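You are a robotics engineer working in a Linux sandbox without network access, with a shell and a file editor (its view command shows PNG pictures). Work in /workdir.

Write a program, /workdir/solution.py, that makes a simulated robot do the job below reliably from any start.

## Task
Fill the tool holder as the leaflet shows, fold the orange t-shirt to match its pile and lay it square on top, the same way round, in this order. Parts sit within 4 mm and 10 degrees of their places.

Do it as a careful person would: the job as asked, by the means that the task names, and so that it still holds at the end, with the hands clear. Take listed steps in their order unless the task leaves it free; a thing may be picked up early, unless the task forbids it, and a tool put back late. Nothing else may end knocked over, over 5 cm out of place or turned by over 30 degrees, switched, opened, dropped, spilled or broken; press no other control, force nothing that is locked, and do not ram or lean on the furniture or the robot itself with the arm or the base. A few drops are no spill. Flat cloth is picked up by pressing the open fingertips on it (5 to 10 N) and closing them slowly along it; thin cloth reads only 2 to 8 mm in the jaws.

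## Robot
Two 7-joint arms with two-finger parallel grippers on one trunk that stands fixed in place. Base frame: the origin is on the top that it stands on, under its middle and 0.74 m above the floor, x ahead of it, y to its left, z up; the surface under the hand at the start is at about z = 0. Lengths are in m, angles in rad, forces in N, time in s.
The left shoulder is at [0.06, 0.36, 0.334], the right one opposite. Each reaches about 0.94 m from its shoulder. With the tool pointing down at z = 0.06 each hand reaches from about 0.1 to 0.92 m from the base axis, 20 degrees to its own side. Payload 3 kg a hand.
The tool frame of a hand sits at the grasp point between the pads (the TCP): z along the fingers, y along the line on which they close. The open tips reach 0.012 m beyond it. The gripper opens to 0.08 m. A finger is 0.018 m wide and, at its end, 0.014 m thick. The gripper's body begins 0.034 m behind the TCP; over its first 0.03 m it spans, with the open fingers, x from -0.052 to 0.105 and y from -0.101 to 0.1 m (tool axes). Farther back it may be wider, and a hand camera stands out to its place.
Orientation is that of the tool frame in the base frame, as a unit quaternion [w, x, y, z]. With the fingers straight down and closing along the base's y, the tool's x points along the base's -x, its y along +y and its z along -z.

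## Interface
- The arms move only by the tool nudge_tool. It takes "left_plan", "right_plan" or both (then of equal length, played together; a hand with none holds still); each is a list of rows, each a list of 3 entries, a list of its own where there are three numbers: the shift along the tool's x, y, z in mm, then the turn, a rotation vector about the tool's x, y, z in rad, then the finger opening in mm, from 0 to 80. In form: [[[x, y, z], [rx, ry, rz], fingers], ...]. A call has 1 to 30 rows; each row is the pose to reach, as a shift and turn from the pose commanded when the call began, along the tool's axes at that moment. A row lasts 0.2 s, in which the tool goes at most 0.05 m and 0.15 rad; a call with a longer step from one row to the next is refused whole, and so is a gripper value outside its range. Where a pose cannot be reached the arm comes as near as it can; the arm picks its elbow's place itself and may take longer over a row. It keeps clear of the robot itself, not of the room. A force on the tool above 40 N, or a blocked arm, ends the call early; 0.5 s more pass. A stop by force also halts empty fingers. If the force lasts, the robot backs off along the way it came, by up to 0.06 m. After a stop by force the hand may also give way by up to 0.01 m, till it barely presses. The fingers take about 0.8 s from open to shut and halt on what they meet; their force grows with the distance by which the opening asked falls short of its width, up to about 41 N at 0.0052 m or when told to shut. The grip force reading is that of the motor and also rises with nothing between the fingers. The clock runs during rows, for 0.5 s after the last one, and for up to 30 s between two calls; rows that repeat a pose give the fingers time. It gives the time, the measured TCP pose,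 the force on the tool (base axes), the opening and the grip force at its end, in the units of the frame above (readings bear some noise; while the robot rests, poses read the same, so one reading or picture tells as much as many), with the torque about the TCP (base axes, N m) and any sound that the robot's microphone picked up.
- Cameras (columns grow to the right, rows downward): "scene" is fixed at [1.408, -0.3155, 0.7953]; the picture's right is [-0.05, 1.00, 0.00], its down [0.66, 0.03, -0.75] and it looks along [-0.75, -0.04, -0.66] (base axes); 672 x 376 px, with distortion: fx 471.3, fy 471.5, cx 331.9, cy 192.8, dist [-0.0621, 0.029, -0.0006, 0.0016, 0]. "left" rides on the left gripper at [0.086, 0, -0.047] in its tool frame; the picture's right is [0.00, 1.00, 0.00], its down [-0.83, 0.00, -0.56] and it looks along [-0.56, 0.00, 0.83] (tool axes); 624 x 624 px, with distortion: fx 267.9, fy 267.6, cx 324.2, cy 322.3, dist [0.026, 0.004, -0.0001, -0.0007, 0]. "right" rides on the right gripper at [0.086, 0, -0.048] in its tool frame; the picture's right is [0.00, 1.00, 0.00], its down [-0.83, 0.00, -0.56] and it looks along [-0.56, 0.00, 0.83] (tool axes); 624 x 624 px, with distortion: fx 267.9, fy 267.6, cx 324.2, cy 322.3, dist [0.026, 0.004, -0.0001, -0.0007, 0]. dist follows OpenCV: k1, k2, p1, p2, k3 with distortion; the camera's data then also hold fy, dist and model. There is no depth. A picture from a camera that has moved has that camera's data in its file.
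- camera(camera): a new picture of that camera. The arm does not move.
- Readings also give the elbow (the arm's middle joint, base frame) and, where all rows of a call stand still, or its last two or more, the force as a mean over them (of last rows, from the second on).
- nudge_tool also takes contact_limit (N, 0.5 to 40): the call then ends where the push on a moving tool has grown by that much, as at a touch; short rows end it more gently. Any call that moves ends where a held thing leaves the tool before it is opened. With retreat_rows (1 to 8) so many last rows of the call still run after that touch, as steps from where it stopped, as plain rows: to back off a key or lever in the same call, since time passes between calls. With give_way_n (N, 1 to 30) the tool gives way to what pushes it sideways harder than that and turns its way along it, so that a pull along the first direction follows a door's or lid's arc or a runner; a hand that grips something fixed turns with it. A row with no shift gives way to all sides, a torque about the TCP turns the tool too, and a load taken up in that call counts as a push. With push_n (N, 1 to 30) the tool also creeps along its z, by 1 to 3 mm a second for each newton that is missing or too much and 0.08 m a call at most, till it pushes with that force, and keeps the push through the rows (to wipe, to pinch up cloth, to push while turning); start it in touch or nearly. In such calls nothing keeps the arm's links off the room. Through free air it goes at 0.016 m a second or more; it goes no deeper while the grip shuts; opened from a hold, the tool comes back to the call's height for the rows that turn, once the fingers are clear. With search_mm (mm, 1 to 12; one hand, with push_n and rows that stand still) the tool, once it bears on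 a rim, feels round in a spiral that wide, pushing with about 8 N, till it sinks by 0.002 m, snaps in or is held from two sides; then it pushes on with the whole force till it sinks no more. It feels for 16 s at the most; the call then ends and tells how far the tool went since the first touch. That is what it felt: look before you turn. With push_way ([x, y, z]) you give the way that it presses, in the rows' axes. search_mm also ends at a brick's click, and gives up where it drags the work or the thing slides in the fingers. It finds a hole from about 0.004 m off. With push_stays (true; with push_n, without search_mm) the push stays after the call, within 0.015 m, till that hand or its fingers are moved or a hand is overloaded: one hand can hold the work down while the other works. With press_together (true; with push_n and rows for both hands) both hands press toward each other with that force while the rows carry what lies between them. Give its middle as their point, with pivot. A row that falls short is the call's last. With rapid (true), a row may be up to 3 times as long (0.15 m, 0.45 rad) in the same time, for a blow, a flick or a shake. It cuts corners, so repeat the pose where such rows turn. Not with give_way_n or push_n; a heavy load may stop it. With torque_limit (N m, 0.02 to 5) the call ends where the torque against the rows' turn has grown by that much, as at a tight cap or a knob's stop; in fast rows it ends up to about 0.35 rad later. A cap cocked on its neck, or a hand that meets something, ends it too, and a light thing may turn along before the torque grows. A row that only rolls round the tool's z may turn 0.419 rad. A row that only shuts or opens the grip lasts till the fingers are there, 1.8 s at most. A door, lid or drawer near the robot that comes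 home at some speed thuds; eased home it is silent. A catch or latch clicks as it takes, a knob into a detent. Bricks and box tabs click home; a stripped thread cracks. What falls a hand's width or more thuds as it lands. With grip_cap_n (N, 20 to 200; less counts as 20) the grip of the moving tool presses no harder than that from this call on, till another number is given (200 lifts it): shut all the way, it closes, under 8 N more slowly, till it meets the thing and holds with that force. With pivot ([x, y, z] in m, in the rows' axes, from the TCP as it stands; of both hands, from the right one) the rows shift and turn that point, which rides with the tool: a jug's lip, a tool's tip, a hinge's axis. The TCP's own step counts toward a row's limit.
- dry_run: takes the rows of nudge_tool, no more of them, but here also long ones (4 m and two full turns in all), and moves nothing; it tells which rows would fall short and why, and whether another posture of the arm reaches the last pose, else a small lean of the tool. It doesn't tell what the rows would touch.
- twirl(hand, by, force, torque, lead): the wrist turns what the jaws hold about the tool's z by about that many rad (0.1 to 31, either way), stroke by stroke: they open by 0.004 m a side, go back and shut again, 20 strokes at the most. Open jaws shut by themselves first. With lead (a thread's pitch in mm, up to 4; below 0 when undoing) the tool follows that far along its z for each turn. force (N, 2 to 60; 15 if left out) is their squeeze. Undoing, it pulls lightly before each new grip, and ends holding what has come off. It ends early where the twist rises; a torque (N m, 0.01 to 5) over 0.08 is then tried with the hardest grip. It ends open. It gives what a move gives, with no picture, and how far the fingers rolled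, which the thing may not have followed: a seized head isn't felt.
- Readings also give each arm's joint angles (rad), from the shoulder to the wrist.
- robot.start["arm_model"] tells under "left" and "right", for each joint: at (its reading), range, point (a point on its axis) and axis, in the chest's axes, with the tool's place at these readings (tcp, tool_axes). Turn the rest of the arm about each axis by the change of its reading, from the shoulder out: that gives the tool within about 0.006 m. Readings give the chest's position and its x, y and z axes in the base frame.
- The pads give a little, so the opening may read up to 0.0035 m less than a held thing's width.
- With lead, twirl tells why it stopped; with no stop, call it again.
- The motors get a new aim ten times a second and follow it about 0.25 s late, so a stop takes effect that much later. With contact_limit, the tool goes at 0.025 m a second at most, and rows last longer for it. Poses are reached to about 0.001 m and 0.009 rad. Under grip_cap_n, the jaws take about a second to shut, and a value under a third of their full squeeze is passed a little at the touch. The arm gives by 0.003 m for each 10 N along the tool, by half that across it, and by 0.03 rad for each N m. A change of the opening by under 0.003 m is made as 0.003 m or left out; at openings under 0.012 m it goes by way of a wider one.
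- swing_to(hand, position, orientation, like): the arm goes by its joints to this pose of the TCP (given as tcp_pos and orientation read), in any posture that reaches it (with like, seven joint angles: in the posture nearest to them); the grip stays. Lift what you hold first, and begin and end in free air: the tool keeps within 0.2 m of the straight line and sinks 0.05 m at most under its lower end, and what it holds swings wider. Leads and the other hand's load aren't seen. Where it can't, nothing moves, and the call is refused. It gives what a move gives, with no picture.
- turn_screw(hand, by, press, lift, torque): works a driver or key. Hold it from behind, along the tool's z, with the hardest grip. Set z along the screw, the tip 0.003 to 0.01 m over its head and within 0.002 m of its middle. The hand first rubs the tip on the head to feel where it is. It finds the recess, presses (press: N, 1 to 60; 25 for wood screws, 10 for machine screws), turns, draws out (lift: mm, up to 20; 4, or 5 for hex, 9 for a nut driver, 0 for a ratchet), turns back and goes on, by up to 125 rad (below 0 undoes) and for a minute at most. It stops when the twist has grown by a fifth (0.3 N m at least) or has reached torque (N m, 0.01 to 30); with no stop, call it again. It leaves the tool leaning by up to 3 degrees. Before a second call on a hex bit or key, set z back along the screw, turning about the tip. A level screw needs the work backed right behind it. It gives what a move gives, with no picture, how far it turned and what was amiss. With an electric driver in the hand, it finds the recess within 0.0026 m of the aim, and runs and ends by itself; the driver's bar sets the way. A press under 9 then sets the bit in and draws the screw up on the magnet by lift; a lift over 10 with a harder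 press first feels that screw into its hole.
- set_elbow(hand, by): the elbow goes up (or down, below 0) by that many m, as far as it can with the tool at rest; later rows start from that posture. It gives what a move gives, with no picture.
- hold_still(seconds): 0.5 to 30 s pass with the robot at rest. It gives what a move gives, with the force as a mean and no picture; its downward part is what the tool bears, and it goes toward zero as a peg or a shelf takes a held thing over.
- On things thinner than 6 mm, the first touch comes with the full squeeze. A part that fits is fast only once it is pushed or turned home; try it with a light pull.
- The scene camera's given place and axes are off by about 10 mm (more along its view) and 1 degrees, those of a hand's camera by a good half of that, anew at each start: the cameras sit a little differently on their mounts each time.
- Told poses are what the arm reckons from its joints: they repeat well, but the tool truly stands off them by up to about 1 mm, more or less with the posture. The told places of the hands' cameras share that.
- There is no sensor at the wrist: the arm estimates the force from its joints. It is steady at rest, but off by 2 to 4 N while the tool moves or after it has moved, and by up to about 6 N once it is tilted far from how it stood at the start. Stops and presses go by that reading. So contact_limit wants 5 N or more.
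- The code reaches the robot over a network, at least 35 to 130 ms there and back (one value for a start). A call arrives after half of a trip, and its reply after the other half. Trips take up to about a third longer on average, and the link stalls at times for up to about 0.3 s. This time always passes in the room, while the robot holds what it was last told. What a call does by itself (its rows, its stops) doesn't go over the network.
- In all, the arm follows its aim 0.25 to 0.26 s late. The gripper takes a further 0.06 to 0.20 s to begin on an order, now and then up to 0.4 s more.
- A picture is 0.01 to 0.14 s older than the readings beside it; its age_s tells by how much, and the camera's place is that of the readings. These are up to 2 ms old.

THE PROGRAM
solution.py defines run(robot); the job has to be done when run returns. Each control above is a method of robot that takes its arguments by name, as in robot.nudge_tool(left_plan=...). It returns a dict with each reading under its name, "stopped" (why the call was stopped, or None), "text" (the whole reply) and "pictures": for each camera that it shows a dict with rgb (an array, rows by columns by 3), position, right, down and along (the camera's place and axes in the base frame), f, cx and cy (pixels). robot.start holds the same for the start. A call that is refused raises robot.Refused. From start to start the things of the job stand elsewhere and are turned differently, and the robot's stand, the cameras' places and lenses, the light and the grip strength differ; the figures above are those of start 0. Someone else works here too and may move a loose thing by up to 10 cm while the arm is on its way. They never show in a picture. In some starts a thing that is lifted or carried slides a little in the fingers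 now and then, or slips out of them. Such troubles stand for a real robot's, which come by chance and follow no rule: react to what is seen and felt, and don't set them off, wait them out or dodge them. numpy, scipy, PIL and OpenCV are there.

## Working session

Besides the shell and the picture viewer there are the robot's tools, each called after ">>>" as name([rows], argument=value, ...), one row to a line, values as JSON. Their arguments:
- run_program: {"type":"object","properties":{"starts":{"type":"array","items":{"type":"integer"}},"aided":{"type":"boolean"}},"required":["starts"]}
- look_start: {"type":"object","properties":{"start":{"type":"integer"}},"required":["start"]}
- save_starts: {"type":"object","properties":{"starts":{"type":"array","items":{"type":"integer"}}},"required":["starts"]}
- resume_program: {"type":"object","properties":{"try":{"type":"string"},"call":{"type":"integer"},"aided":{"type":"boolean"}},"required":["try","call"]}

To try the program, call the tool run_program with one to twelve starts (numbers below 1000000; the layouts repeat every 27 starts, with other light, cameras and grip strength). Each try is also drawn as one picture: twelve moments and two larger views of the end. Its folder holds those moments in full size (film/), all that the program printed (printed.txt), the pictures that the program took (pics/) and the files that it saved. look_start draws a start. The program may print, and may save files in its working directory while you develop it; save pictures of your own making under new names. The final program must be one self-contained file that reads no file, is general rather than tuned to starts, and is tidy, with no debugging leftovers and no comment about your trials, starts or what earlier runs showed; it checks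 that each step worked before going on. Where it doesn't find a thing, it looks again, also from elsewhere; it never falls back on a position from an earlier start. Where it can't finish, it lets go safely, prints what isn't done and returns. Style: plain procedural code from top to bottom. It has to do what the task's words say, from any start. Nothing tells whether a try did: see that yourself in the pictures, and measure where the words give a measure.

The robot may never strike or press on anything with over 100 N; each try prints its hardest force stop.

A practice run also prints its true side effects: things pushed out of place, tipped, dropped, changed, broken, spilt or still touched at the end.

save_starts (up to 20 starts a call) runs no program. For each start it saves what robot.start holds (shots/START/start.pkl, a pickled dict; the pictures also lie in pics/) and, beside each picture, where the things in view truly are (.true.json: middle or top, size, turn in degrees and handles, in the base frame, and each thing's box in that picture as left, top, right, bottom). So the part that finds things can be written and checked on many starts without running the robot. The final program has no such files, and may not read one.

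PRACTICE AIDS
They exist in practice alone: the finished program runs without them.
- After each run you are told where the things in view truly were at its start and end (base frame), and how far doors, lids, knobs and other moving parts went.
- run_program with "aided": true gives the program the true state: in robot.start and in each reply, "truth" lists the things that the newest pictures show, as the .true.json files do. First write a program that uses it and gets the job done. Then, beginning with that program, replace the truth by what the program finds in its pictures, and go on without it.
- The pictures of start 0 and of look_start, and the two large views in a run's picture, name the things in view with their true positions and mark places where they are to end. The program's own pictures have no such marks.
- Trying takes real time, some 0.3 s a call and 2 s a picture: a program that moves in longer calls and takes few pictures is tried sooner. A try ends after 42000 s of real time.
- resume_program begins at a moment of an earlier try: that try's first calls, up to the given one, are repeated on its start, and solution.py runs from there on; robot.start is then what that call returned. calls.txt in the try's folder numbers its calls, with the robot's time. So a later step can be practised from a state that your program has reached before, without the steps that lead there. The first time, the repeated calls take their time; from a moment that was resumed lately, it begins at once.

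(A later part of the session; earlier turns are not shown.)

```bash
cd /workdir; cp solution.py tmp/tools_only_v1.py; cat tmp/lib1.py | sed -n '1,200p' | grep -v "^ARM" | cut -c1-220 | head -90; for r in 007 008 009 012 026 027; do echo "#### $r"; sed -n '/^def run/,$p' runs/${r}_start2/solution.py; done
```

```text
import numpy as np, cv2, pickle
from scipy.spatial.transform import Rotation as Rot

S = {'grip': {'left': 80., 'right': 80.}, 'n': 0}
EU = np.array([1, 1, 0]) / 2 ** .5
EV = np.array([-1, 1, 0]) / 2 ** .5
UP = np.array([0, 0, 1.])

def B(u, v, z=0.):
    return u * EU + v * EV + z * UP

def note(r):
    S['r'] = r
    return r

def pose(hand):
    r = S['r']
    w, x, y, z = r[hand + '_orientation']
    return np.array(r[hand + '_tcp_pos'], float), Rot.from_quat([x, y, z, w]).as_matrix()

def rot(axis, deg):
    a = np.asarray(axis, float)
    return Rot.from_rotvec(a / np.linalg.norm(a) * np.radians(deg)).as_matrix()

def down(yaw, pitch=0.0):
    """yaw deg: direction in which the camera looks (0 = +x); pitch>0 swings the fingers forward."""
    return rot(UP, yaw) @ rot([0, 1, 0], -pitch) @ np.diag([-1., 1, -1])

def swing(robot, hand, p, R, like=None):
    x, y, z, w = Rot.from_matrix(R).as_quat()
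    kw = {} if like is None else {'like': [float(v) for v in like]}
    return note(robot.swing_to(hand=hand, position=[float(v) for v in p], orientation=[float(w), float(x), float(y), float(z)], **kw))

def rows(hand, path):
    p0, R0 = pose(hand)
    return [[(R0.T @ (p - p0) * 1000).tolist(), Rot.from_matrix(R0.T @ R).as_rotvec().tolist(), float(w)] for p, R, w in path]

def play(robot, paths, **opts):
    n = len(next(iter(paths.values())))
    for i in range(0, n, 30):
        r = note(robot.nudge_tool(**{h + '_plan': rows(h, p[i:i + 30]) for h, p in paths.items()}, **opts))
        for h, p in paths.items():
            S['grip'][h] = p[i:i + 30][-1][2]
        if r['stopped']:
            print('  stopped:', r['stopped'])
            break
    else:
        for h, p in paths.items():
            e = np.linalg.norm(pose(h)[0] - p[-1][0]); a = Rot.from_matrix(pose(h)[1].T @ p[-1][1]).magnitude()
            if (e > 0.004 or a > 0.04) and 'push_n' not in opts:
                print('  short', h, round(e, 4), round(a, 3), [l for l in r['text'].split('\n') if 'short' in l], r[h + '_joint angles'])
    return r

def route(ways, step=0.03, turn=0.11):
    """ways: {hand: [(p, R or None, width or None), ...]}, equally long."""
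    last = {h: (*pose(h), S['grip'][h]) for h in ways}
    paths = {h: [] for h in ways}
    for k in range(len(next(iter(ways.values())))):
        goal, n = {}, 1
        for h in ways:
            g = list(ways[h][k]) + [None] * (3 - len(ways[h][k]))
            goal[h] = [last[h][i] if g[i] is None else g[i] for i in range(3)]
            n = max(n, np.ceil(np.linalg.norm(goal[h][0] - last[h][0]) / step), np.ceil(Rot.from_matrix(last[h][1].T @ goal[h][1]).magnitude() / turn))
        for h in ways:
            (p0, R0, w0), (p1, R1, w1) = last[h], goal[h]
            rv = Rot.from_matrix(R0.T @ R1).as_rotvec()
            for t in np.arange(1, n + 1) / n:
                paths[h].append((p0 + t * (p1 - p0), R0 @ Rot.from_rotvec(t * rv).as_matrix(), w1))
            last[h] = goal[h]
    return paths

def go(robot, ways, step=0.03, turn=0.11, **opts):
    return play(robot, route(ways, step, turn), **opts)

def snap(robot, cam, name):
    r = robot.camera(camera=cam); S["r"]["truth"] = r.get("truth", [])
    pickle.dump(r, open('%02d_%s_%s.pkl' % (S['n'], name, cam), 'wb')); S['n'] += 1
    return r['pictures'][cam]

def show(tag, hands=('left', 'right')):
    r = S['r']
    for h in hands:
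        p = pose(h)[0]
        print(tag, h, 'uvz', np.round([p @ EU, p @ EV, p[2]], 4), 'F', r[h + '_contact_force'], 'w', r[h + '_width'], 'g', r[h + '_gripper_force'], 'q', r[h + '_joint angles'])

def shirt_truth():
    for t in S['r'].get('truth', []):
        if t['name'] == 'orange t-shirt':
            f = lambda p: np.round([np.dot(p, EU), np.dot(p, EV), p[2]], 3).tolist()
            print('  truth', f(t['centre']), 'own', [f(c) for c in t['own_corners']], 'neck', f(t['neck']), {k: v for k, v in t.items() if k not in ('name', 'centre', 'own_corners', 'neck', 'corners')})
#### 007
def run(robot):
    note(robot.start)
    vc = -0.43
    RL = down(45); RR = down(45, -25)
    go(robot, {'left': [(B(0.405, -0.256, 0.1), RL, 40), (B(0.405, -0.256, 0.03),)]})
    go(robot, {'right': [(B(0.2, -0.45, 0.2), RR, 40), (B(0.1, -0.25, 0.08),), (B(0.052, -0.172, 0.05),), (B(0.052, -0.172, 0.03),)]})
    show('above')
    pinch(robot, ['left', 'right'])
    snap(robot, 'left', 'pinch'); snap(robot, 'right', 'pinch')
    go(robot, {h: [(pose(h)[0] + UP * 0.04 - EV * 0.01,)] for h in ('left', 'right')}, step=0.01)
    show('lift')
    snap(robot, 'left', 'lift'); snap(robot, 'right', 'lift'); snap(robot, 'scene', 'lift')
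    shirt_truth()
#### 008
def run(robot):
    note(robot.start)
    S['grip'] = {'left': 0, 'right': 0}
    vf = -0.412 + 0.1075
    paths = {}
    for h, d in (('left', 0.048), ('right', 0.132)):
        p, R = pose(h)
        u = p @ EU
        a0 = np.arctan2(p[2] - 0.014, p @ EV - vf)
        paths[h] = [(B(u, vf + d * np.cos(a), 0.024 + 0.75 * d * np.sin(a)), R, 0) for a in np.linspace(a0, np.pi, 14)[1:]]
    play(robot, {h: p[:6] for h, p in paths.items()})
    show('mid'); snap(robot, 'scene', 'mid'); shirt_truth()
    play(robot, {h: p[6:] for h, p in paths.items()})
    show('end'); snap(robot, 'scene', 'end'); snap(robot, 'left', 'end');  shirt_truth()
    play(robot, {h: [(pose(h)[0] + UP * z - EV * y, pose(h)[1], w) for z, y, w in ((0, 0, 15), (0, 0.003, 30), (0.003, 0.008, 40), (0.01, 0.012, 40), (0.03, 0.015, 40), (0.06, 0.015, 40))] for h in paths})
    go(robot, {'left': [(B(0.38, -0.3, 0.3), down(-45, -10))], 'right': [(B(0.15, -0.48, 0.3), down(0, -34))]}, step=0.045, turn=0.14)
    snap(robot, 'scene', 'done'); snap(robot, 'left', 'top'); snap(robot, 'right', 'top'); shirt_truth()
#### 009
def run(robot):
    note(robot.start)
    S['grip'] = {'left': 0, 'right': 0}
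    P = {h: pose(h) for h in H2}
    def at(h, dv, z): return B(P[h][0] @ EU, P[h][0] @ EV + dv, z)
    Z = {'left': 0.0165, 'right': 0.0185}
    go(robot, {h: [(at(h, 0, Z[h]),)] for h in H2}, step=0.004)
    show('pressed')
    go(robot, {h: [(at(h, 0.07, Z[h]),)] for h in H2}, step=0.012)
    show('slid'); snap(robot, 'scene', 'slid'); shirt_truth()
    play(robot, {h: [(at(h, 0.07 - y, Z[h] + z), P[h][1], w) for z, y, w in ((0.008, 0, 0), (0.008, 0, 15), (0.008, 0.008, 25), (0.008, 0.02, 25), (0.008, 0.035, 25), (0.01, 0.05, 25), (0.03, 0.06, 40), (0.06, 0.06, 40))] for h in H2})
    go(robot, {'left': [(B(0.38, -0.4, 0.25), down(0, -10))], 'right': [(B(0.15, -0.48, 0.25), down(0, -34))]}, step=0.045, turn=0.14)
    snap(robot, 'right', 'top'); t = shirt_truth()
    c = np.array(t['own_corners']); c[:, 2] = 0
    vc = np.dot(t['neck'], EV)
    hem = c[1] - EU * 0.015; tip = c[2] + EU * 0.016 + EV * 0.004
    go(robot, {'left': [(hem + UP * 0.08, down(45))], 'right': [(tip + UP * 0.08, down(45, -10))]}, step=0.045, turn=0.14)
    grab(robot, {'left': (hem, -EV, down(45), 0.024), 'right': (tip, -EV, down(45, -10), 0.024)}, z={'left': 0.0125, 'right': 0.0135})
    snap(robot, 'left', 'pinch'); snap(robot, 'right', 'pinch'); shirt_truth()
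    vf = vc - 0.105
    paths = {}
    for h in H2:
        p, R = pose(h)
        u = p @ EU; d = vf - p @ EV
        paths[h] = [(B(u, vf - d * np.cos(a), 0.024 + 0.75 * d * np.sin(a)), R if h == 'left' else down(45, -10 - 20 * min(1, a / 2)), 0) for a in np.linspace(0, np.pi, 14)]
        e, R, _ = paths[h][-1]
        paths[h] += [(e + EV * y + UP * z, R, w) for z, y, w in ((0, 0, 0), (0.002, 0, 15), (0.002, 0.008, 25), (0.002, 0.02, 25), (0.002, 0.035, 25), (0.004, 0.05, 25), (0.03, 0.06, 40), (0.06, 0.06, 40))]
    play(robot, paths)
    show('folded')
    go(robot, {'left': [(B(0.38, -0.25, 0.3), down(-45, -10))], 'right': [(B(0.15, -0.48, 0.3), down(0, -34))]}, step=0.045, turn=0.14)
    snap(robot, 'scene', 'done'); snap(robot, 'left', 'top'); snap(robot, 'right', 'top'); shirt_truth()
#### 012
def run(robot):
    note(robot.start)
    S['grip'] = {'left': 40, 'right': 40}
    vc = -0.345
    R = {'left': down(-45, 8), 'right': down(135, 8)}
    V = {'left': vc + 0.078, 'right': vc - 0.078}
    swing(robot, 'left', B(0.41, -0.25, 0.12), R['left'], [0.6, 0.5, 0, 2.4, 0, 0.1, -0.2])
    swing(robot, 'right', B(0.41, -0.44, 0.12), R['right'], [0.6, 0.8, 0, 1.7, 0, 0.7, -1.8])
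    grab(robot, {h: (B(0.419, V[h]), EU, R[h], 0.028) for h in H2}, w=38, z=0.0145)
    u0 = 0.391; s = 0.10
    go(robot, {h: [(B(u0 + 0.005, V[h], 0.028),), (B(u0 + s, V[h], 0.03),)] for h in H2}, step=0.02)
    u1 = -0.066 + s + 0.028
    m, d = (u0 + s + u1) / 2, (u0 + s - u1) / 2
    paths = {h: [(B(m + d * np.cos(a), V[h], 0.03 + 0.005 * a / np.pi + 0.62 * d * np.sin(a)), rot(EV, 15 * min(1, a / 2)) @ R[h], 0) for a in np.linspace(0, np.pi, 22)[1:]] for h in H2}
    play(robot, {h: p[:14] for h, p in paths.items()})
    snap(robot, 'left', 'mid'); snap(robot, 'right', 'mid'); t = shirt_truth()
    dv = np.dot(t['neck'], EV) - vc; du = np.dot(t['neck'], EU) - 0.004 + 0.028 - u1
    print('correct', du, dv)
    play(robot, {h: [(q + B(du, dv) * min(1, (i + 1) / 4), Rq, w) for i, (q, Rq, w) in enumerate(p[14:])] for h, p in paths.items()})
    show('end'); snap(robot, 'scene', 'end'); shirt_truth()
    play(robot, {h: [(B(u1 + du - y, V[h] + dv, 0.035 + z), paths[h][-1][1], w) for z, y, w in ((0, 0, 0), (0.002, 0, 15), (0.002, 0.005, 25), (0.002, 0.015, 25), (0.002, 0.025, 25), (0.01, 0.03, 25), (0.03, 0.03, 40), (0.06, 0.01, 40))] for h in H2})
    go(robot, {'left': [(B(0.15, -0.22, 0.15),), (B(0.25, -0.27, 0.3), down(-45, -10))], 'right': [(B(0.15, -0.5, 0.15), down(90)), (B(0.2, -0.55, 0.25), down(45, -34))]}, step=0.045, turn=0.14)
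    snap(robot, 'scene', 'done'); snap(robot, 'left', 'top'); snap(robot, 'right', 'top'); shirt_truth()
#### 026
def run(robot):
    here(robot, left=70, right=70)
    W = 56
    R = {'left': down(225), 'right': down(45)}
    e = -0.452
    C = {'left': B(0.247, e + W / 2000 - 0.004), 'right': B(0.083, e + W / 2000 - 0.004)}
    go(robot, {'left': [(B(0.35, -0.2, 0.25),)]}, step=0.045)
    aim(robot, 'right', C['right'] + UP * 0.1, R['right'])
    aim(robot, 'left', C['left'] + UP * 0.1 + EU * 0.04, R['left'])
    go(robot, {h: [(C[h] + UP * 0.045, None, W)] for h in H2})
    go(robot, {h: [(C[h] + UP * 0.018,)] for h in H2}, step=0.008)
    show('touch'); snap(robot, 'right', 'b')
    play(robot, {h: [(C[h] + UP * 0.018 + EV * (W - max(w, 12)) / 2000, R[h], w) for w in list(range(W - 6, 7, -6)) + [0, 0, 0]] for h in H2})
    show('shut'); snap(robot, 'right', 'd'); snap(robot, 'left', 'd')
    C = {h: C[h] + EV * (W - 12) / 2000 + EU * (0.003 if h == 'left' else -0.003) for h in H2}
    d = 0.16
    paths = {h: [(C[h] + B(0.07 * (a / np.pi), d - d * np.cos(a), 0.03 + 0.06 * a / np.pi + 0.62 * d * np.sin(a)), R[h], 0) for a in np.linspace(0, np.pi, 19)] for h in H2}
    play(robot, {h: p[:10] for h, p in paths.items()})
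    snap(robot, 'right', 'e'); snap(robot, 'left', 'e'); snap(robot, 'scene', 'e'); shirt_truth()
    play(robot, {h: p[10:] for h, p in paths.items()})
    show('over'); snap(robot, 'right', 'f'); snap(robot, 'left', 'f'); snap(robot, 'scene', 'f'); shirt_truth()
#### 027
def run(robot):
    here(robot, left=0, right=0)
    R = {'left': down(225), 'right': down(45)}
    U = {'left': 0.32, 'right': 0.15}
    rows_ = [(-0.075, 0.092, 7, 0), (-0.06, 0.092, 14, 0), (-0.045, 0.088, 19, 0), (-0.03, 0.08, 23, 0), (-0.03, 0.075, 23, 0)]
    play(robot, {h: [(B(U[h], v, z), rot(EU, a) @ R[h], w) for v, z, a, w in rows_] for h in H2})
    show('on'); snap(robot, 'right', 'g'); snap(robot, 'left', 'g'); shirt_truth()
    rows_ = [(-0.03, 0.075, 23, 15), (-0.027, 0.075, 24, 28), (-0.018, 0.075, 26, 30), (-0.008, 0.076, 29, 30), (0.002, 0.077, 32, 30), (0.012, 0.078, 35, 30), (0.02, 0.08, 37, 30)]
    play(robot, {h: [(B(U[h], v, z), rot(EU, a) @ R[h], w) for v, z, a, w in rows_] for h in H2})
    show('swept'); snap(robot, 'right', 'h'); snap(robot, 'left', 'h'); shirt_truth(); pile_truth()
    go(robot, {h: [(B(U[h], 0.015, 0.12),), (B(U[h] + (0.1 if h == 'left' else 0), -0.12, 0.22), R[h], 80)] for h in H2}, step=0.04)
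    aim(robot, 'left', B(0.6, 0.0, 0.16), down(-150, 15))
    go(robot, {'right': [(B(0.23, -0.05, 0.28), down(135, -15))]}, step=0.045, turn=0.14)
    snap(robot, 'right', 'pile'); snap(robot, 'scene', 'i'); shirt_truth(); pile_truth()
```

View /workdir/runs/027_start2/film.png

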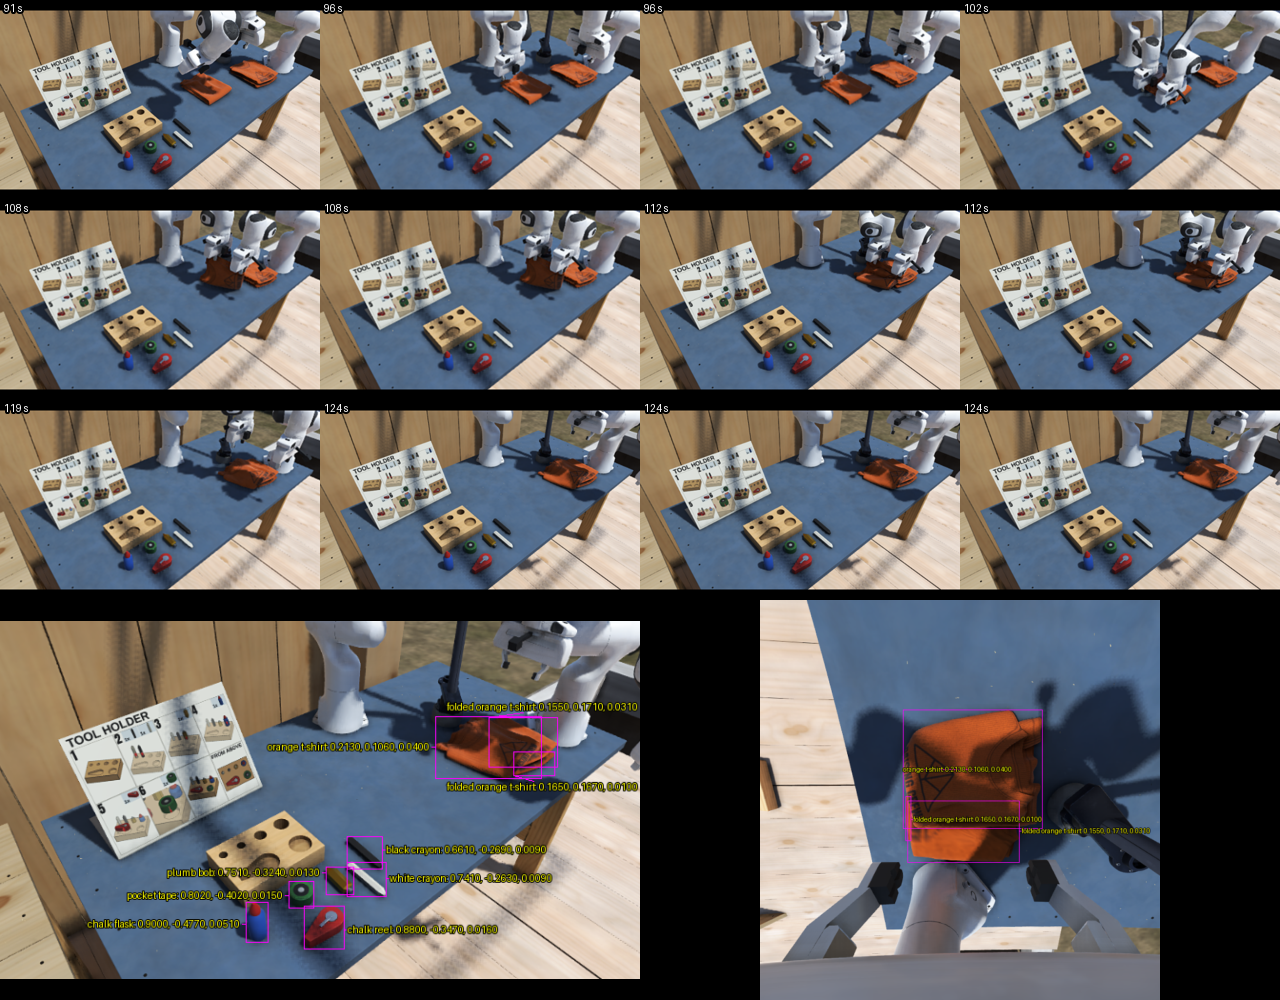

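```bash
cd /workdir; ls; ls src tmp runs | head -150; wc -l src/*
```

```text
pics
runs
shots
solution.py
src
start0
tmp
runs:
002_start1
004_start0
005_start2
006_start2
007_start2
008_start2
009_start2
010_start2
011_start2
012_start2
013_start2
014_start2
015_start0
015_start1
016_start10
016_start11
016_start12
016_start13
016_start2
016_start3
016_start4
016_start5
016_start6
016_start7
016_start8
016_start9
017_start14
017_start15
017_start16
017_start17
017_start18
017_start19
017_start20
017_start21
017_start22
017_start23
017_start24
017_start25
018_start2
019_start2
020_start2
021_start2
022_start2
023_start2
024_start2
025_start2
026_start2
027_start2
028_start2
029_start2
030_start2
031_start2
032_start1
032_start13
033_start0
033_start3
033_start4
033_start5
033_start6
033_start7
033_start8
033_start9
034_start1
034_start10
034_start11
034_start12
034_start13
034_start14
034_start15
034_start16
034_start17
034_start18
034_start19
034_start5
035_start12
035_start15
035_start16
035_start17
035_start2
035_start20
035_start21
035_start22
035_start23
035_start24
035_start25
035_start26
036_start2
036_start20
036_start25
037_start12
037_start15
037_start16
037_start2
037_start20
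037_start21

src:
a_motion.py
b_camera.py
c_find.py
d_tools.py

tmp:
G.npy
a.py
arm.py
brief.py
cal.py
data.py
dd.py
dev_droop.py
dev_gather.py
dev_head.py
dev_tools.py
fitgeo.py
geo.py
kin.py
kin2.py
last.sh
lib0.py
lib1.py
mounts.pkl
o.png
o2.png
p1.txt
p2.txt
raw.py
see.py
shapes.py
sheet.py
sheet0.png
sheet1.png
sheet2.png
show2.py
show3.py
show_fit.py
show_paint.py
t_find.py
t_find2.py
t_hold.py
t_hov2.py
t_hover.py
t_lay.py
t_pale.py
t_plan.py
t_rand.py
t_seat.py
t_shape.py
t_tri.py
  242 src/a_motion.py
  104 src/b_camera.py
  290 src/c_find.py
  285 src/d_tools.py
  921 total
```

```bash
cd /workdir; cat src/a_motion.py src/b_camera.py
```

```text
"""Fills the tool holder as the leaflet shows, then folds the t-shirt and lays it on its pile."""
import time
from functools import cache
from itertools import product

import cv2
import numpy as np
from scipy.ndimage import gaussian_filter1d, map_coordinates
from scipy.optimize import least_squares, minimize
from scipy.spatial import ConvexHull
from scipy.spatial.transform import Rotation

UP = np.array([0.0, 0.0, 1.0])
HANDS = ('left', 'right')
NOW = {}     # the newest readings
GRIP = {}    # the opening last asked of each hand, in mm
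KNOWN = {}   # what has been measured so far
PLACES = {}  # where each tool was last seen, as (foot, axes)
DONE = []    # the steps that are done and checked


# ---------------------------------------------------------------- geometry

def turn(axis, degrees):
    return Rotation.from_rotvec(np.radians(degrees) * np.asarray(axis, float) / np.linalg.norm(axis)).as_matrix()


def heading(direction):
    return np.degrees(np.arctan2(direction[1], direction[0]))


def down(yaw, lean=0.0):
    """Tool axes with the fingers down and the camera looking toward yaw; lean swings the fingers that way."""
    return turn(UP, yaw) @ turn([0, 1, 0], -lean) @ np.diag([-1.0, 1.0, -1.0])


def angle_between(axes, other):
    return np.degrees(Rotation.from_matrix(axes.T @ other).magnitude())


def ramp(x, zero, one):
    return np.clip((x - zero) / (one - zero), 0, 1)


def grid(xs, ys):
    return np.dstack(np.meshgrid(xs, ys))


def at_height(points, z):
    return np.concatenate([points[..., :2], np.full(points.shape[:-1] + (1,), z)], -1)


def ring(radius, z, corners=20):
    w = np.arange(corners) * 2 * np.pi / corners
    return np.c_[radius * np.cos(w), radius * np.sin(w), np.full(corners, z)]


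# ---------------------------------------------------------------- the arms' shape and joints

def hand_boxes(opening):
    """Fingers, palm, camera, mounts and flange as (low corner, high corner) in the tool frame."""
    y = opening / 2000
    finger = np.array([[[-0.009, y, -0.009], [0.009, y + 0.014, 0.012]],
                       [[-0.01, y + 0.002, -0.02], [0.01, y + 0.02, -0.009]],
                       [[-0.011, y + 0.004, -0.036], [0.011, y + 0.027, -0.02]]])
    body = [[[-0.021, -0.102, -0.16], [0.021, 0.102, -0.034]], [[0.07, -0.015, -0.087], [0.11, 0.015, -0.036]],
            [[0.02, -0.008, -0.1], [0.08, 0.008, -0.07]], [[-0.052, -0.021, -0.11], [-0.02, 0.021, -0.042]],
            [[-0.046, -0.046, -0.24], [0.046, 0.046, -0.108]]]
    return np.concatenate([finger, np.sort(finger * [1, -1, 1], 1), body])


def box_corners(box):
    return np.array(np.meshgrid(*box.T)).reshape(3, -1).T


def hand_room(places, axes, opening, cloud):
    """For each pose, the gap between the hand and a cloud of points; below 0 where they overlap."""
    cloud = cloud[np.linalg.norm(cloud - places.mean(0), axis=1) < 0.27 + np.ptp(places, axis=0).max()]
    local = ((cloud - places[:, None]) @ axes).astype(np.float32).transpose(2, 0, 1)
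    gaps = [np.max([np.maximum(a - x, x - b) for x, a, b in zip(local, low, high)], 0).min(1, initial=1)
            for low, high in hand_boxes(opening).astype(np.float32)]
    return np.min(gaps, 0)


def lowest_point(axes, opening):
    """How far the hand reaches below its grasp point."""
    return -min((box_corners(box) @ axes[2]).min() for box in hand_boxes(opening))


def chain(hand, q):
    """Tool places, tool axes, joint points and joint axes for a stack of postures."""
    model = KNOWN['arms'][hand]
    axes, shift = np.tile(np.eye(3), (len(q), 1, 1)), np.tile(NOW['chest position'], (len(q), 1))
    points, hinges = [], []
    for point, hinge, change in zip(np.array(model['point']), np.array(model['axis']), (q - model['at']).T):
        points.append(axes @ point + shift)
        hinges.append(axes @ hinge)
        axes = axes @ Rotation.from_rotvec(change[:, None] * hinge / np.linalg.norm(hinge)).as_matrix()
        shift = points[-1] - axes @ point
    return axes @ model['tcp'] + shift, axes @ np.transpose(model['tool_axes']), np.stack(points, 1), np.stack(hinges, 1)


def arm_room(hand, q, cloud):
    """For each posture, the gap between the elbow, forearm or wrist and a cloud of points or the bench."""
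    tips, tool, points, hinges = chain(hand, q)
    elbow, wrist, side = points[:, 3], points[:, 5], hinges[:, 5] * 0.06
    balls = np.stack([elbow, (2 * elbow + wrist) / 3, (elbow + 2 * wrist) / 3, wrist + side, wrist - side,
                      tips - 0.21 * tool[:, :, 2]], 1)
    squares = (balls ** 2).sum(2)[..., None] - 2 * balls @ cloud.T + (cloud ** 2).sum(1)
    return np.minimum(np.sqrt(abs(squares.min((1, 2)))), balls[..., 2].min(1)) - 0.065


def joint_range(hand):
    low, high = np.array(KNOWN['arms'][hand]['range']).T
    low[3] = 0.45  # a straighter elbow gains no reach
    return low, high


def strain(hand, q):
    low, high = joint_range(hand)
    near_stops = np.maximum(0.4 - np.minimum(q - low, high - q), 0)
    return 10 * (near_stops ** 2).sum(-1) + 0.15 * q[..., 2] ** 2 + 0.02 * q[..., 4] ** 2


def solve(hand, places, axes, q, easing=45):
    """Postures that reach the poses, found from the postures q, and by how much they miss."""
    low, high = joint_range(hand)
    for k in range(easing + 15):
        tips, tool, points, hinges = chain(hand, q)
        miss = np.c_[places - tips, 0.3 * Rotation.from_matrix(axes @ tool.transpose(0, 2, 1)).as_rotvec()]
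        rates = np.concatenate([np.cross(hinges, tips[:, None] - points), 0.3 * hinges], 2)
        free = np.clip(np.minimum(q - low, high - q) / 0.15, 0.02, 1)
        ease = 4 * free * (k < easing) * np.stack([strain(hand, q - d) - strain(hand, q + d) for d in np.eye(7) / 100], 1)
        weighted = rates * free[..., None]
        rest = miss[..., None] - rates.transpose(0, 2, 1) @ ease[..., None]
        step = ease + (weighted @ np.linalg.solve(rates.transpose(0, 2, 1) @ weighted + 2e-4 * np.eye(6), rest))[..., 0]
        q = np.clip(q + step / np.maximum(1, abs(step).max(1, keepdims=True) / 0.3), low + 0.02, high - 0.02)
    return q, np.linalg.norm(miss, axis=1)


def postures(hand, places, axes, cloud):
    """The easiest posture for each pose and its cost; a cost over 2 means that the pose is out of reach."""
    model = KNOWN['arms'][hand]
    wrists = places - 0.21 * axes[:, :, 2] - model['point'][0]
    bearings = model['axis'][0][2] * np.arctan2(wrists[:, 1], wrists[:, 0])
    seeds = np.array([[-0.7 * swivel, 0.6, swivel, 1.7, -0.6 * swivel, 0.9, roll]
                      for swivel in (0, -0.8, 0.8) for roll in (-0.8, -2.9, 1.3)])
    q = (seeds + bearings[:, None, None] * np.eye(7)[0]).reshape(-1, 7)
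    q, miss = solve(hand, places.repeat(len(seeds), 0), axes.repeat(len(seeds), 0), q)
    cost = strain(hand, q) + 2000 * np.maximum(miss - 5e-4, 0) + 2.5 * ramp(arm_room(hand, q, cloud), 0.02, 0)
    cost = cost.reshape(len(places), -1)
    return q.reshape(len(places), -1, 7)[np.arange(len(places)), cost.argmin(1)], cost.min(1)


# ---------------------------------------------------------------- moving

def pose(hand):
    axes = Rotation.from_quat(np.roll(NOW[hand + '_orientation'], -1)).as_matrix()
    return np.array(NOW[hand + '_tcp_pos']), axes


def play(robot, paths, **options):
    """Runs paths of (place, axes, opening) rows, one for each hand. Tells whether they ran to their end."""
    for first in range(0, len(next(iter(paths.values()))), 30):
        plans = {}
        for hand, path in paths.items():
            origin, frame = pose(hand)
            plans[hand + '_plan'] = [[((place - origin) @ frame * 1000).tolist(),
                                      Rotation.from_matrix(frame.T @ axes).as_rotvec().tolist(), min(float(opening), 80)]
                                     for place, axes, opening in path[first:first + 30]]
            GRIP[hand] = plans[hand + '_plan'][-1][2]
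        NOW.update(robot.nudge_tool(**plans, **options))
        misses = [np.linalg.norm(pose(hand)[0] - path[first:first + 30][-1][0]) for hand, path in paths.items()]
        if NOW['stopped'] or max(misses) > 0.015:
            return False
    return True


def rows_through(ways, step):
    """Even rows from where the hands are through their (place, axes, opening) way points."""
    paths = {hand: [(*pose(hand), GRIP[hand])] for hand in ways}
    for goals in zip(*ways.values()):
        legs = [(path[-1], goal) for path, goal in zip(paths.values(), goals)]
        count = 1 + int(max(max(np.linalg.norm(b[0] - a[0]) / step, angle_between(a[1], b[1]) / 7) for a, b in legs))
        for path, (a, b) in zip(paths.values(), legs):
            twist = Rotation.from_matrix(a[1].T @ b[1]).as_rotvec()
            path += [(a[0] + t * (b[0] - a[0]), a[1] @ Rotation.from_rotvec(t * twist).as_matrix(), b[2])
                     for t in np.arange(1, count + 1) / count]
    return {hand: path[1:] for hand, path in paths.items()}


def move(robot, hand, place, axes=None, opening=None, step=0.03, **options):
    goal = place, pose(hand)[1] if axes is None else axes, GRIP[hand] if opening is None else opening
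    return play(robot, rows_through({hand: [goal]}, step), **options)


def set_fingers(robot, hand, opening):
    return play(robot, {hand: [(*pose(hand), opening)]})


def rise(robot, hand, z):
    place = pose(hand)[0]
    return place[2] > z - 0.005 or move(robot, hand, at_height(place, z))


def swing(robot, hand, q):
    """Goes straight through the joints' angles to a posture, in shorter swings if a long one is refused."""
    start = np.array(NOW[hand + '_joint angles'])
    return swing_in_parts(robot, hand, start, q, 3)


def swing_in_parts(robot, hand, start, q, halvings):
    (place,), (axes,) = chain(hand, q[None])[:2]
    quaternion = np.roll(Rotation.from_matrix(axes).as_quat(), 1)
    if abs(q - start).max() < 2 or not halvings:
        try:
            NOW.update(robot.swing_to(hand=hand, position=place.tolist(), orientation=quaternion.tolist(), like=q.tolist()))
            return not NOW['stopped']
        except robot.Refused:
            if not halvings:
                return False
    middle = (start + q) / 2
    return swing_in_parts(robot, hand, start, middle, halvings - 1) and swing_in_parts(robot, hand, middle, q, halvings - 1)


def travel(robot, hand, place, axes, cloud, q=None, load=None):
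    """Goes to a pose in free air, as low as the things in the cloud allow; load holds points of what is carried."""
    if q is None:
        q = postures(hand, place[None], axes[None], cloud)[0][0]
    origin, frame = pose(hand)
    load = np.zeros((1, 3)) if load is None else load
    for z in np.arange(0.06, 0.4, 0.03):
        ends = np.array([at_height(p, max(p[2], z)) for p in (origin, place)])
        first, last = solve(hand, ends, np.array([frame, axes]), np.array([NOW[hand + '_joint angles'], q]), 5)[0]
        way = np.linspace(first, last, 25)
        places, turns = chain(hand, way)[:2]
        carried = (load @ turns.transpose(0, 2, 1) + places[:, None]).reshape(-1, 3)
        room = min(hand_room(places, turns, 80, cloud).min(), arm_room(hand, way, cloud).min(), carried[:, 2].min() - 0.01,
                   np.linalg.norm(carried[::7, None] - cloud, axis=2).min())
        if room > 0.018:
            break
    return rise(robot, hand, z) and swing(robot, hand, last) and move(robot, hand, place, axes)


# ---------------------------------------------------------------- the hand camera

def mounted(picture, mount):
    """The picture with its camera's place and axes set right by a small shift and turn on the mount."""
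    axes = np.array([picture['right'], picture['down'], picture['along']])
    return dict(picture, place=picture['position'] + mount[:3] @ axes, axes=cv2.Rodrigues(mount[3:6])[0] @ axes)


def project(picture, points):
    local = (points - picture['place']) @ picture['axes'].T
    x, y = np.moveaxis(local[..., :2] / np.maximum(local[..., 2:], 1e-3), -1, 0)
    k1, k2, p1, p2, k3 = picture['dist']
    r = np.minimum(x * x + y * y, 4)
    bend = 1 + r * (k1 + r * (k2 + r * k3))
    return np.stack([(x * bend + 2 * p1 * x * y + p2 * (r + 2 * x * x)) * picture['f'] + picture['cx'],
                     (y * bend + 2 * p2 * x * y + p1 * (r + 2 * y * y)) * picture['fy'] + picture['cy']], -1)


def sample(image, pixels):
    return cv2.remap(image, np.atleast_2d(pixels).astype(np.float32).reshape(len(pixels), -1, 2), None, cv2.INTER_LINEAR)


def tones(rgb):
    """Warmth, greenness and lightness of each pixel; shade changes the first two little."""
    red, green, blue = np.log(cv2.GaussianBlur(rgb.astype(np.float32), (0, 0), 0.7) + 4).transpose(2, 0, 1)
    return np.dstack([red - blue, green - (red + blue) / 2, (red + green + blue) / 3])


def bench_tone(picture):
    """The tone of the blue bench where it is lit."""
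    pixels = tones(picture['rgb'])[picture['free'] > 0]
    pixels = pixels[(pixels[:, 0] < -0.1) & (abs(pixels[:, 1]) < 0.12)]
    return np.median(pixels[pixels[:, 2] > np.percentile(pixels[:, 2], 97) - 0.35], 0)


def free_pixels(picture, place, axes, width):
    """1 where the hand itself does not hide the view."""
    hidden = np.zeros(picture['rgb'].shape[:2], np.uint8)
    for box in hand_boxes(width * 1000)[:6]:
        pixels = project(picture, box_corners(box) @ axes.T + place)
        cv2.fillConvexPoly(hidden, cv2.convexHull(pixels.astype(np.int32)), 1)
    hidden[530:] = 1
    return 1 - cv2.dilate(hidden, np.ones((11, 11)), borderValue=1).astype(np.float32)


def photo(robot):
    time.sleep(0.3)
    picture = mounted(robot.camera(camera='right')['pictures']['right'], KNOWN['mount'])
    picture['free'] = free_pixels(picture, *pose('right'), NOW['right_width'])
    return picture


def edge_map(picture, blur):
    """Where edges run, faint or strong, as vectors of a length near 1 at twice the angle of the edges' normals."""
    image = np.log(cv2.GaussianBlur(picture['rgb'].astype(np.float32), (0, 0), blur) + 12)
    image = 2 * image - image.mean(2, keepdims=True)
    slopes = (cv2.Sobel(image, -1, 1, 0) + 1j * cv2.Sobel(image, -1, 0, 1)) * blur / 7
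    power = (abs(slopes) ** 2).sum(2)
    doubled = (slopes ** 2).sum(2) / (0.4 * power + 1.2 * cv2.GaussianBlur(power, (0, 0), 2.2 * blur) + 0.001) * picture['free']
    return np.dstack([doubled.real, doubled.imag]).astype(np.float32)


def colours(picture):
    """How surely each pixel has each of the colours that matter, from 0 to 1, and where edges run."""
    warm, green, light = (tones(picture['rgb']) - KNOWN['bench']).astype(np.float32).transpose(2, 0, 1)
    shade = np.minimum(light, 0)
    return {'grey': ramp(warm - 0.12 * shade, 0.14, 0.3) * ramp(warm, 0.75, 0.58) * ramp(abs(green), 0.14, 0.08),
            'red': ramp(-green - 0.1 * warm, 0.04, 0.14) * ramp(warm, 0.1, 0.4),
            'brass': ramp(green - 0.06 * warm, 0.04, 0.12) * ramp(warm, 0.5, 0.9),
            'blue': ramp(warm - 0.1 * shade, -0.28, -0.52),
            'green': ramp(green, 0.06, 0.18) * ramp(warm, 0.8, 0.55),
            'lit': ramp(light, -1.9, -1.1), 'light': light, 'edges': edge_map(picture, max(0.9, 0.2 / picture['place'][2]))}


def cover(row_sums, pixels):
    """The sum of a map, given by its running sums along the rows, over the hull of some pixels, and the hull's area."""
    hull = cv2.convexHull(pixels.astype(np.float32))[:, 0]
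    hull = np.roll(hull, -hull[:, 1].argmin(), 0)
    k = hull[:, 1].argmax()
    pitch = (hull[k, 1] - hull[0, 1]) / 60
    y = hull[0, 1] + pitch * (np.arange(60) + 0.5)
    x = np.array([np.interp(y, side[:, 1], side[:, 0]) for side in (hull[:k + 1], np.vstack([hull[k:], hull[:1]])[::-1])])
    sums = map_coordinates(row_sums, [np.array([y, y]), np.clip(x - 0.5, 0, row_sums.shape[1] - 1)], order=1)
    return (sums[0] - sums[1]).sum() * pitch, max((x[0] - x[1]).sum() * pitch, 1)


def edges_near(picture, points, tangents, reach):
    """For each point of an outline the pixel of the nearest sharp edge, the edge's normal and whether there is one."""
    pixels = project(picture, points)
    along = project(picture, points + 1e-3 * tangents) - pixels
    along /= np.linalg.norm(along, axis=1, keepdims=True) + 1e-9
    normals = np.c_[along[:, 1], -along[:, 0]]
    steps = np.arange(-reach - 2, reach + 2.1, 0.5)
    image = picture['rgb'].astype(np.float32)
    profile = sum(sample(image, (pixels + k * along)[:, None] + steps[:, None] * normals[:, None]) for k in (-1, 0, 1)) / 3
    slope = np.linalg.norm(gaussian_filter1d(profile, 1.5, axis=1, order=1), axis=2)
    peaks = (slope >= np.roll(slope, 1, 1)) & (slope > np.roll(slope, -1, 1)) & (abs(steps) <= reach)
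    score = peaks * slope / (np.linalg.norm(gaussian_filter1d(profile, 6, axis=1), axis=2) + 25) * (1 - (steps / reach) ** 2 / 2)
    rows, best = np.arange(len(points)), np.clip(score.argmax(1), 1, len(steps) - 2)
    before, peak, after = (slope[rows, best + k] for k in (-1, 0, 1))
    offsets = steps[best] + 0.25 * (before - after) / np.minimum(before - 2 * peak + after, -1e-6)
    return pixels + offsets[:, None] * normals, normals, (score[rows, best] > 0.02) & (sample(picture['free'], pixels)[:, 0] > 0.9)
```

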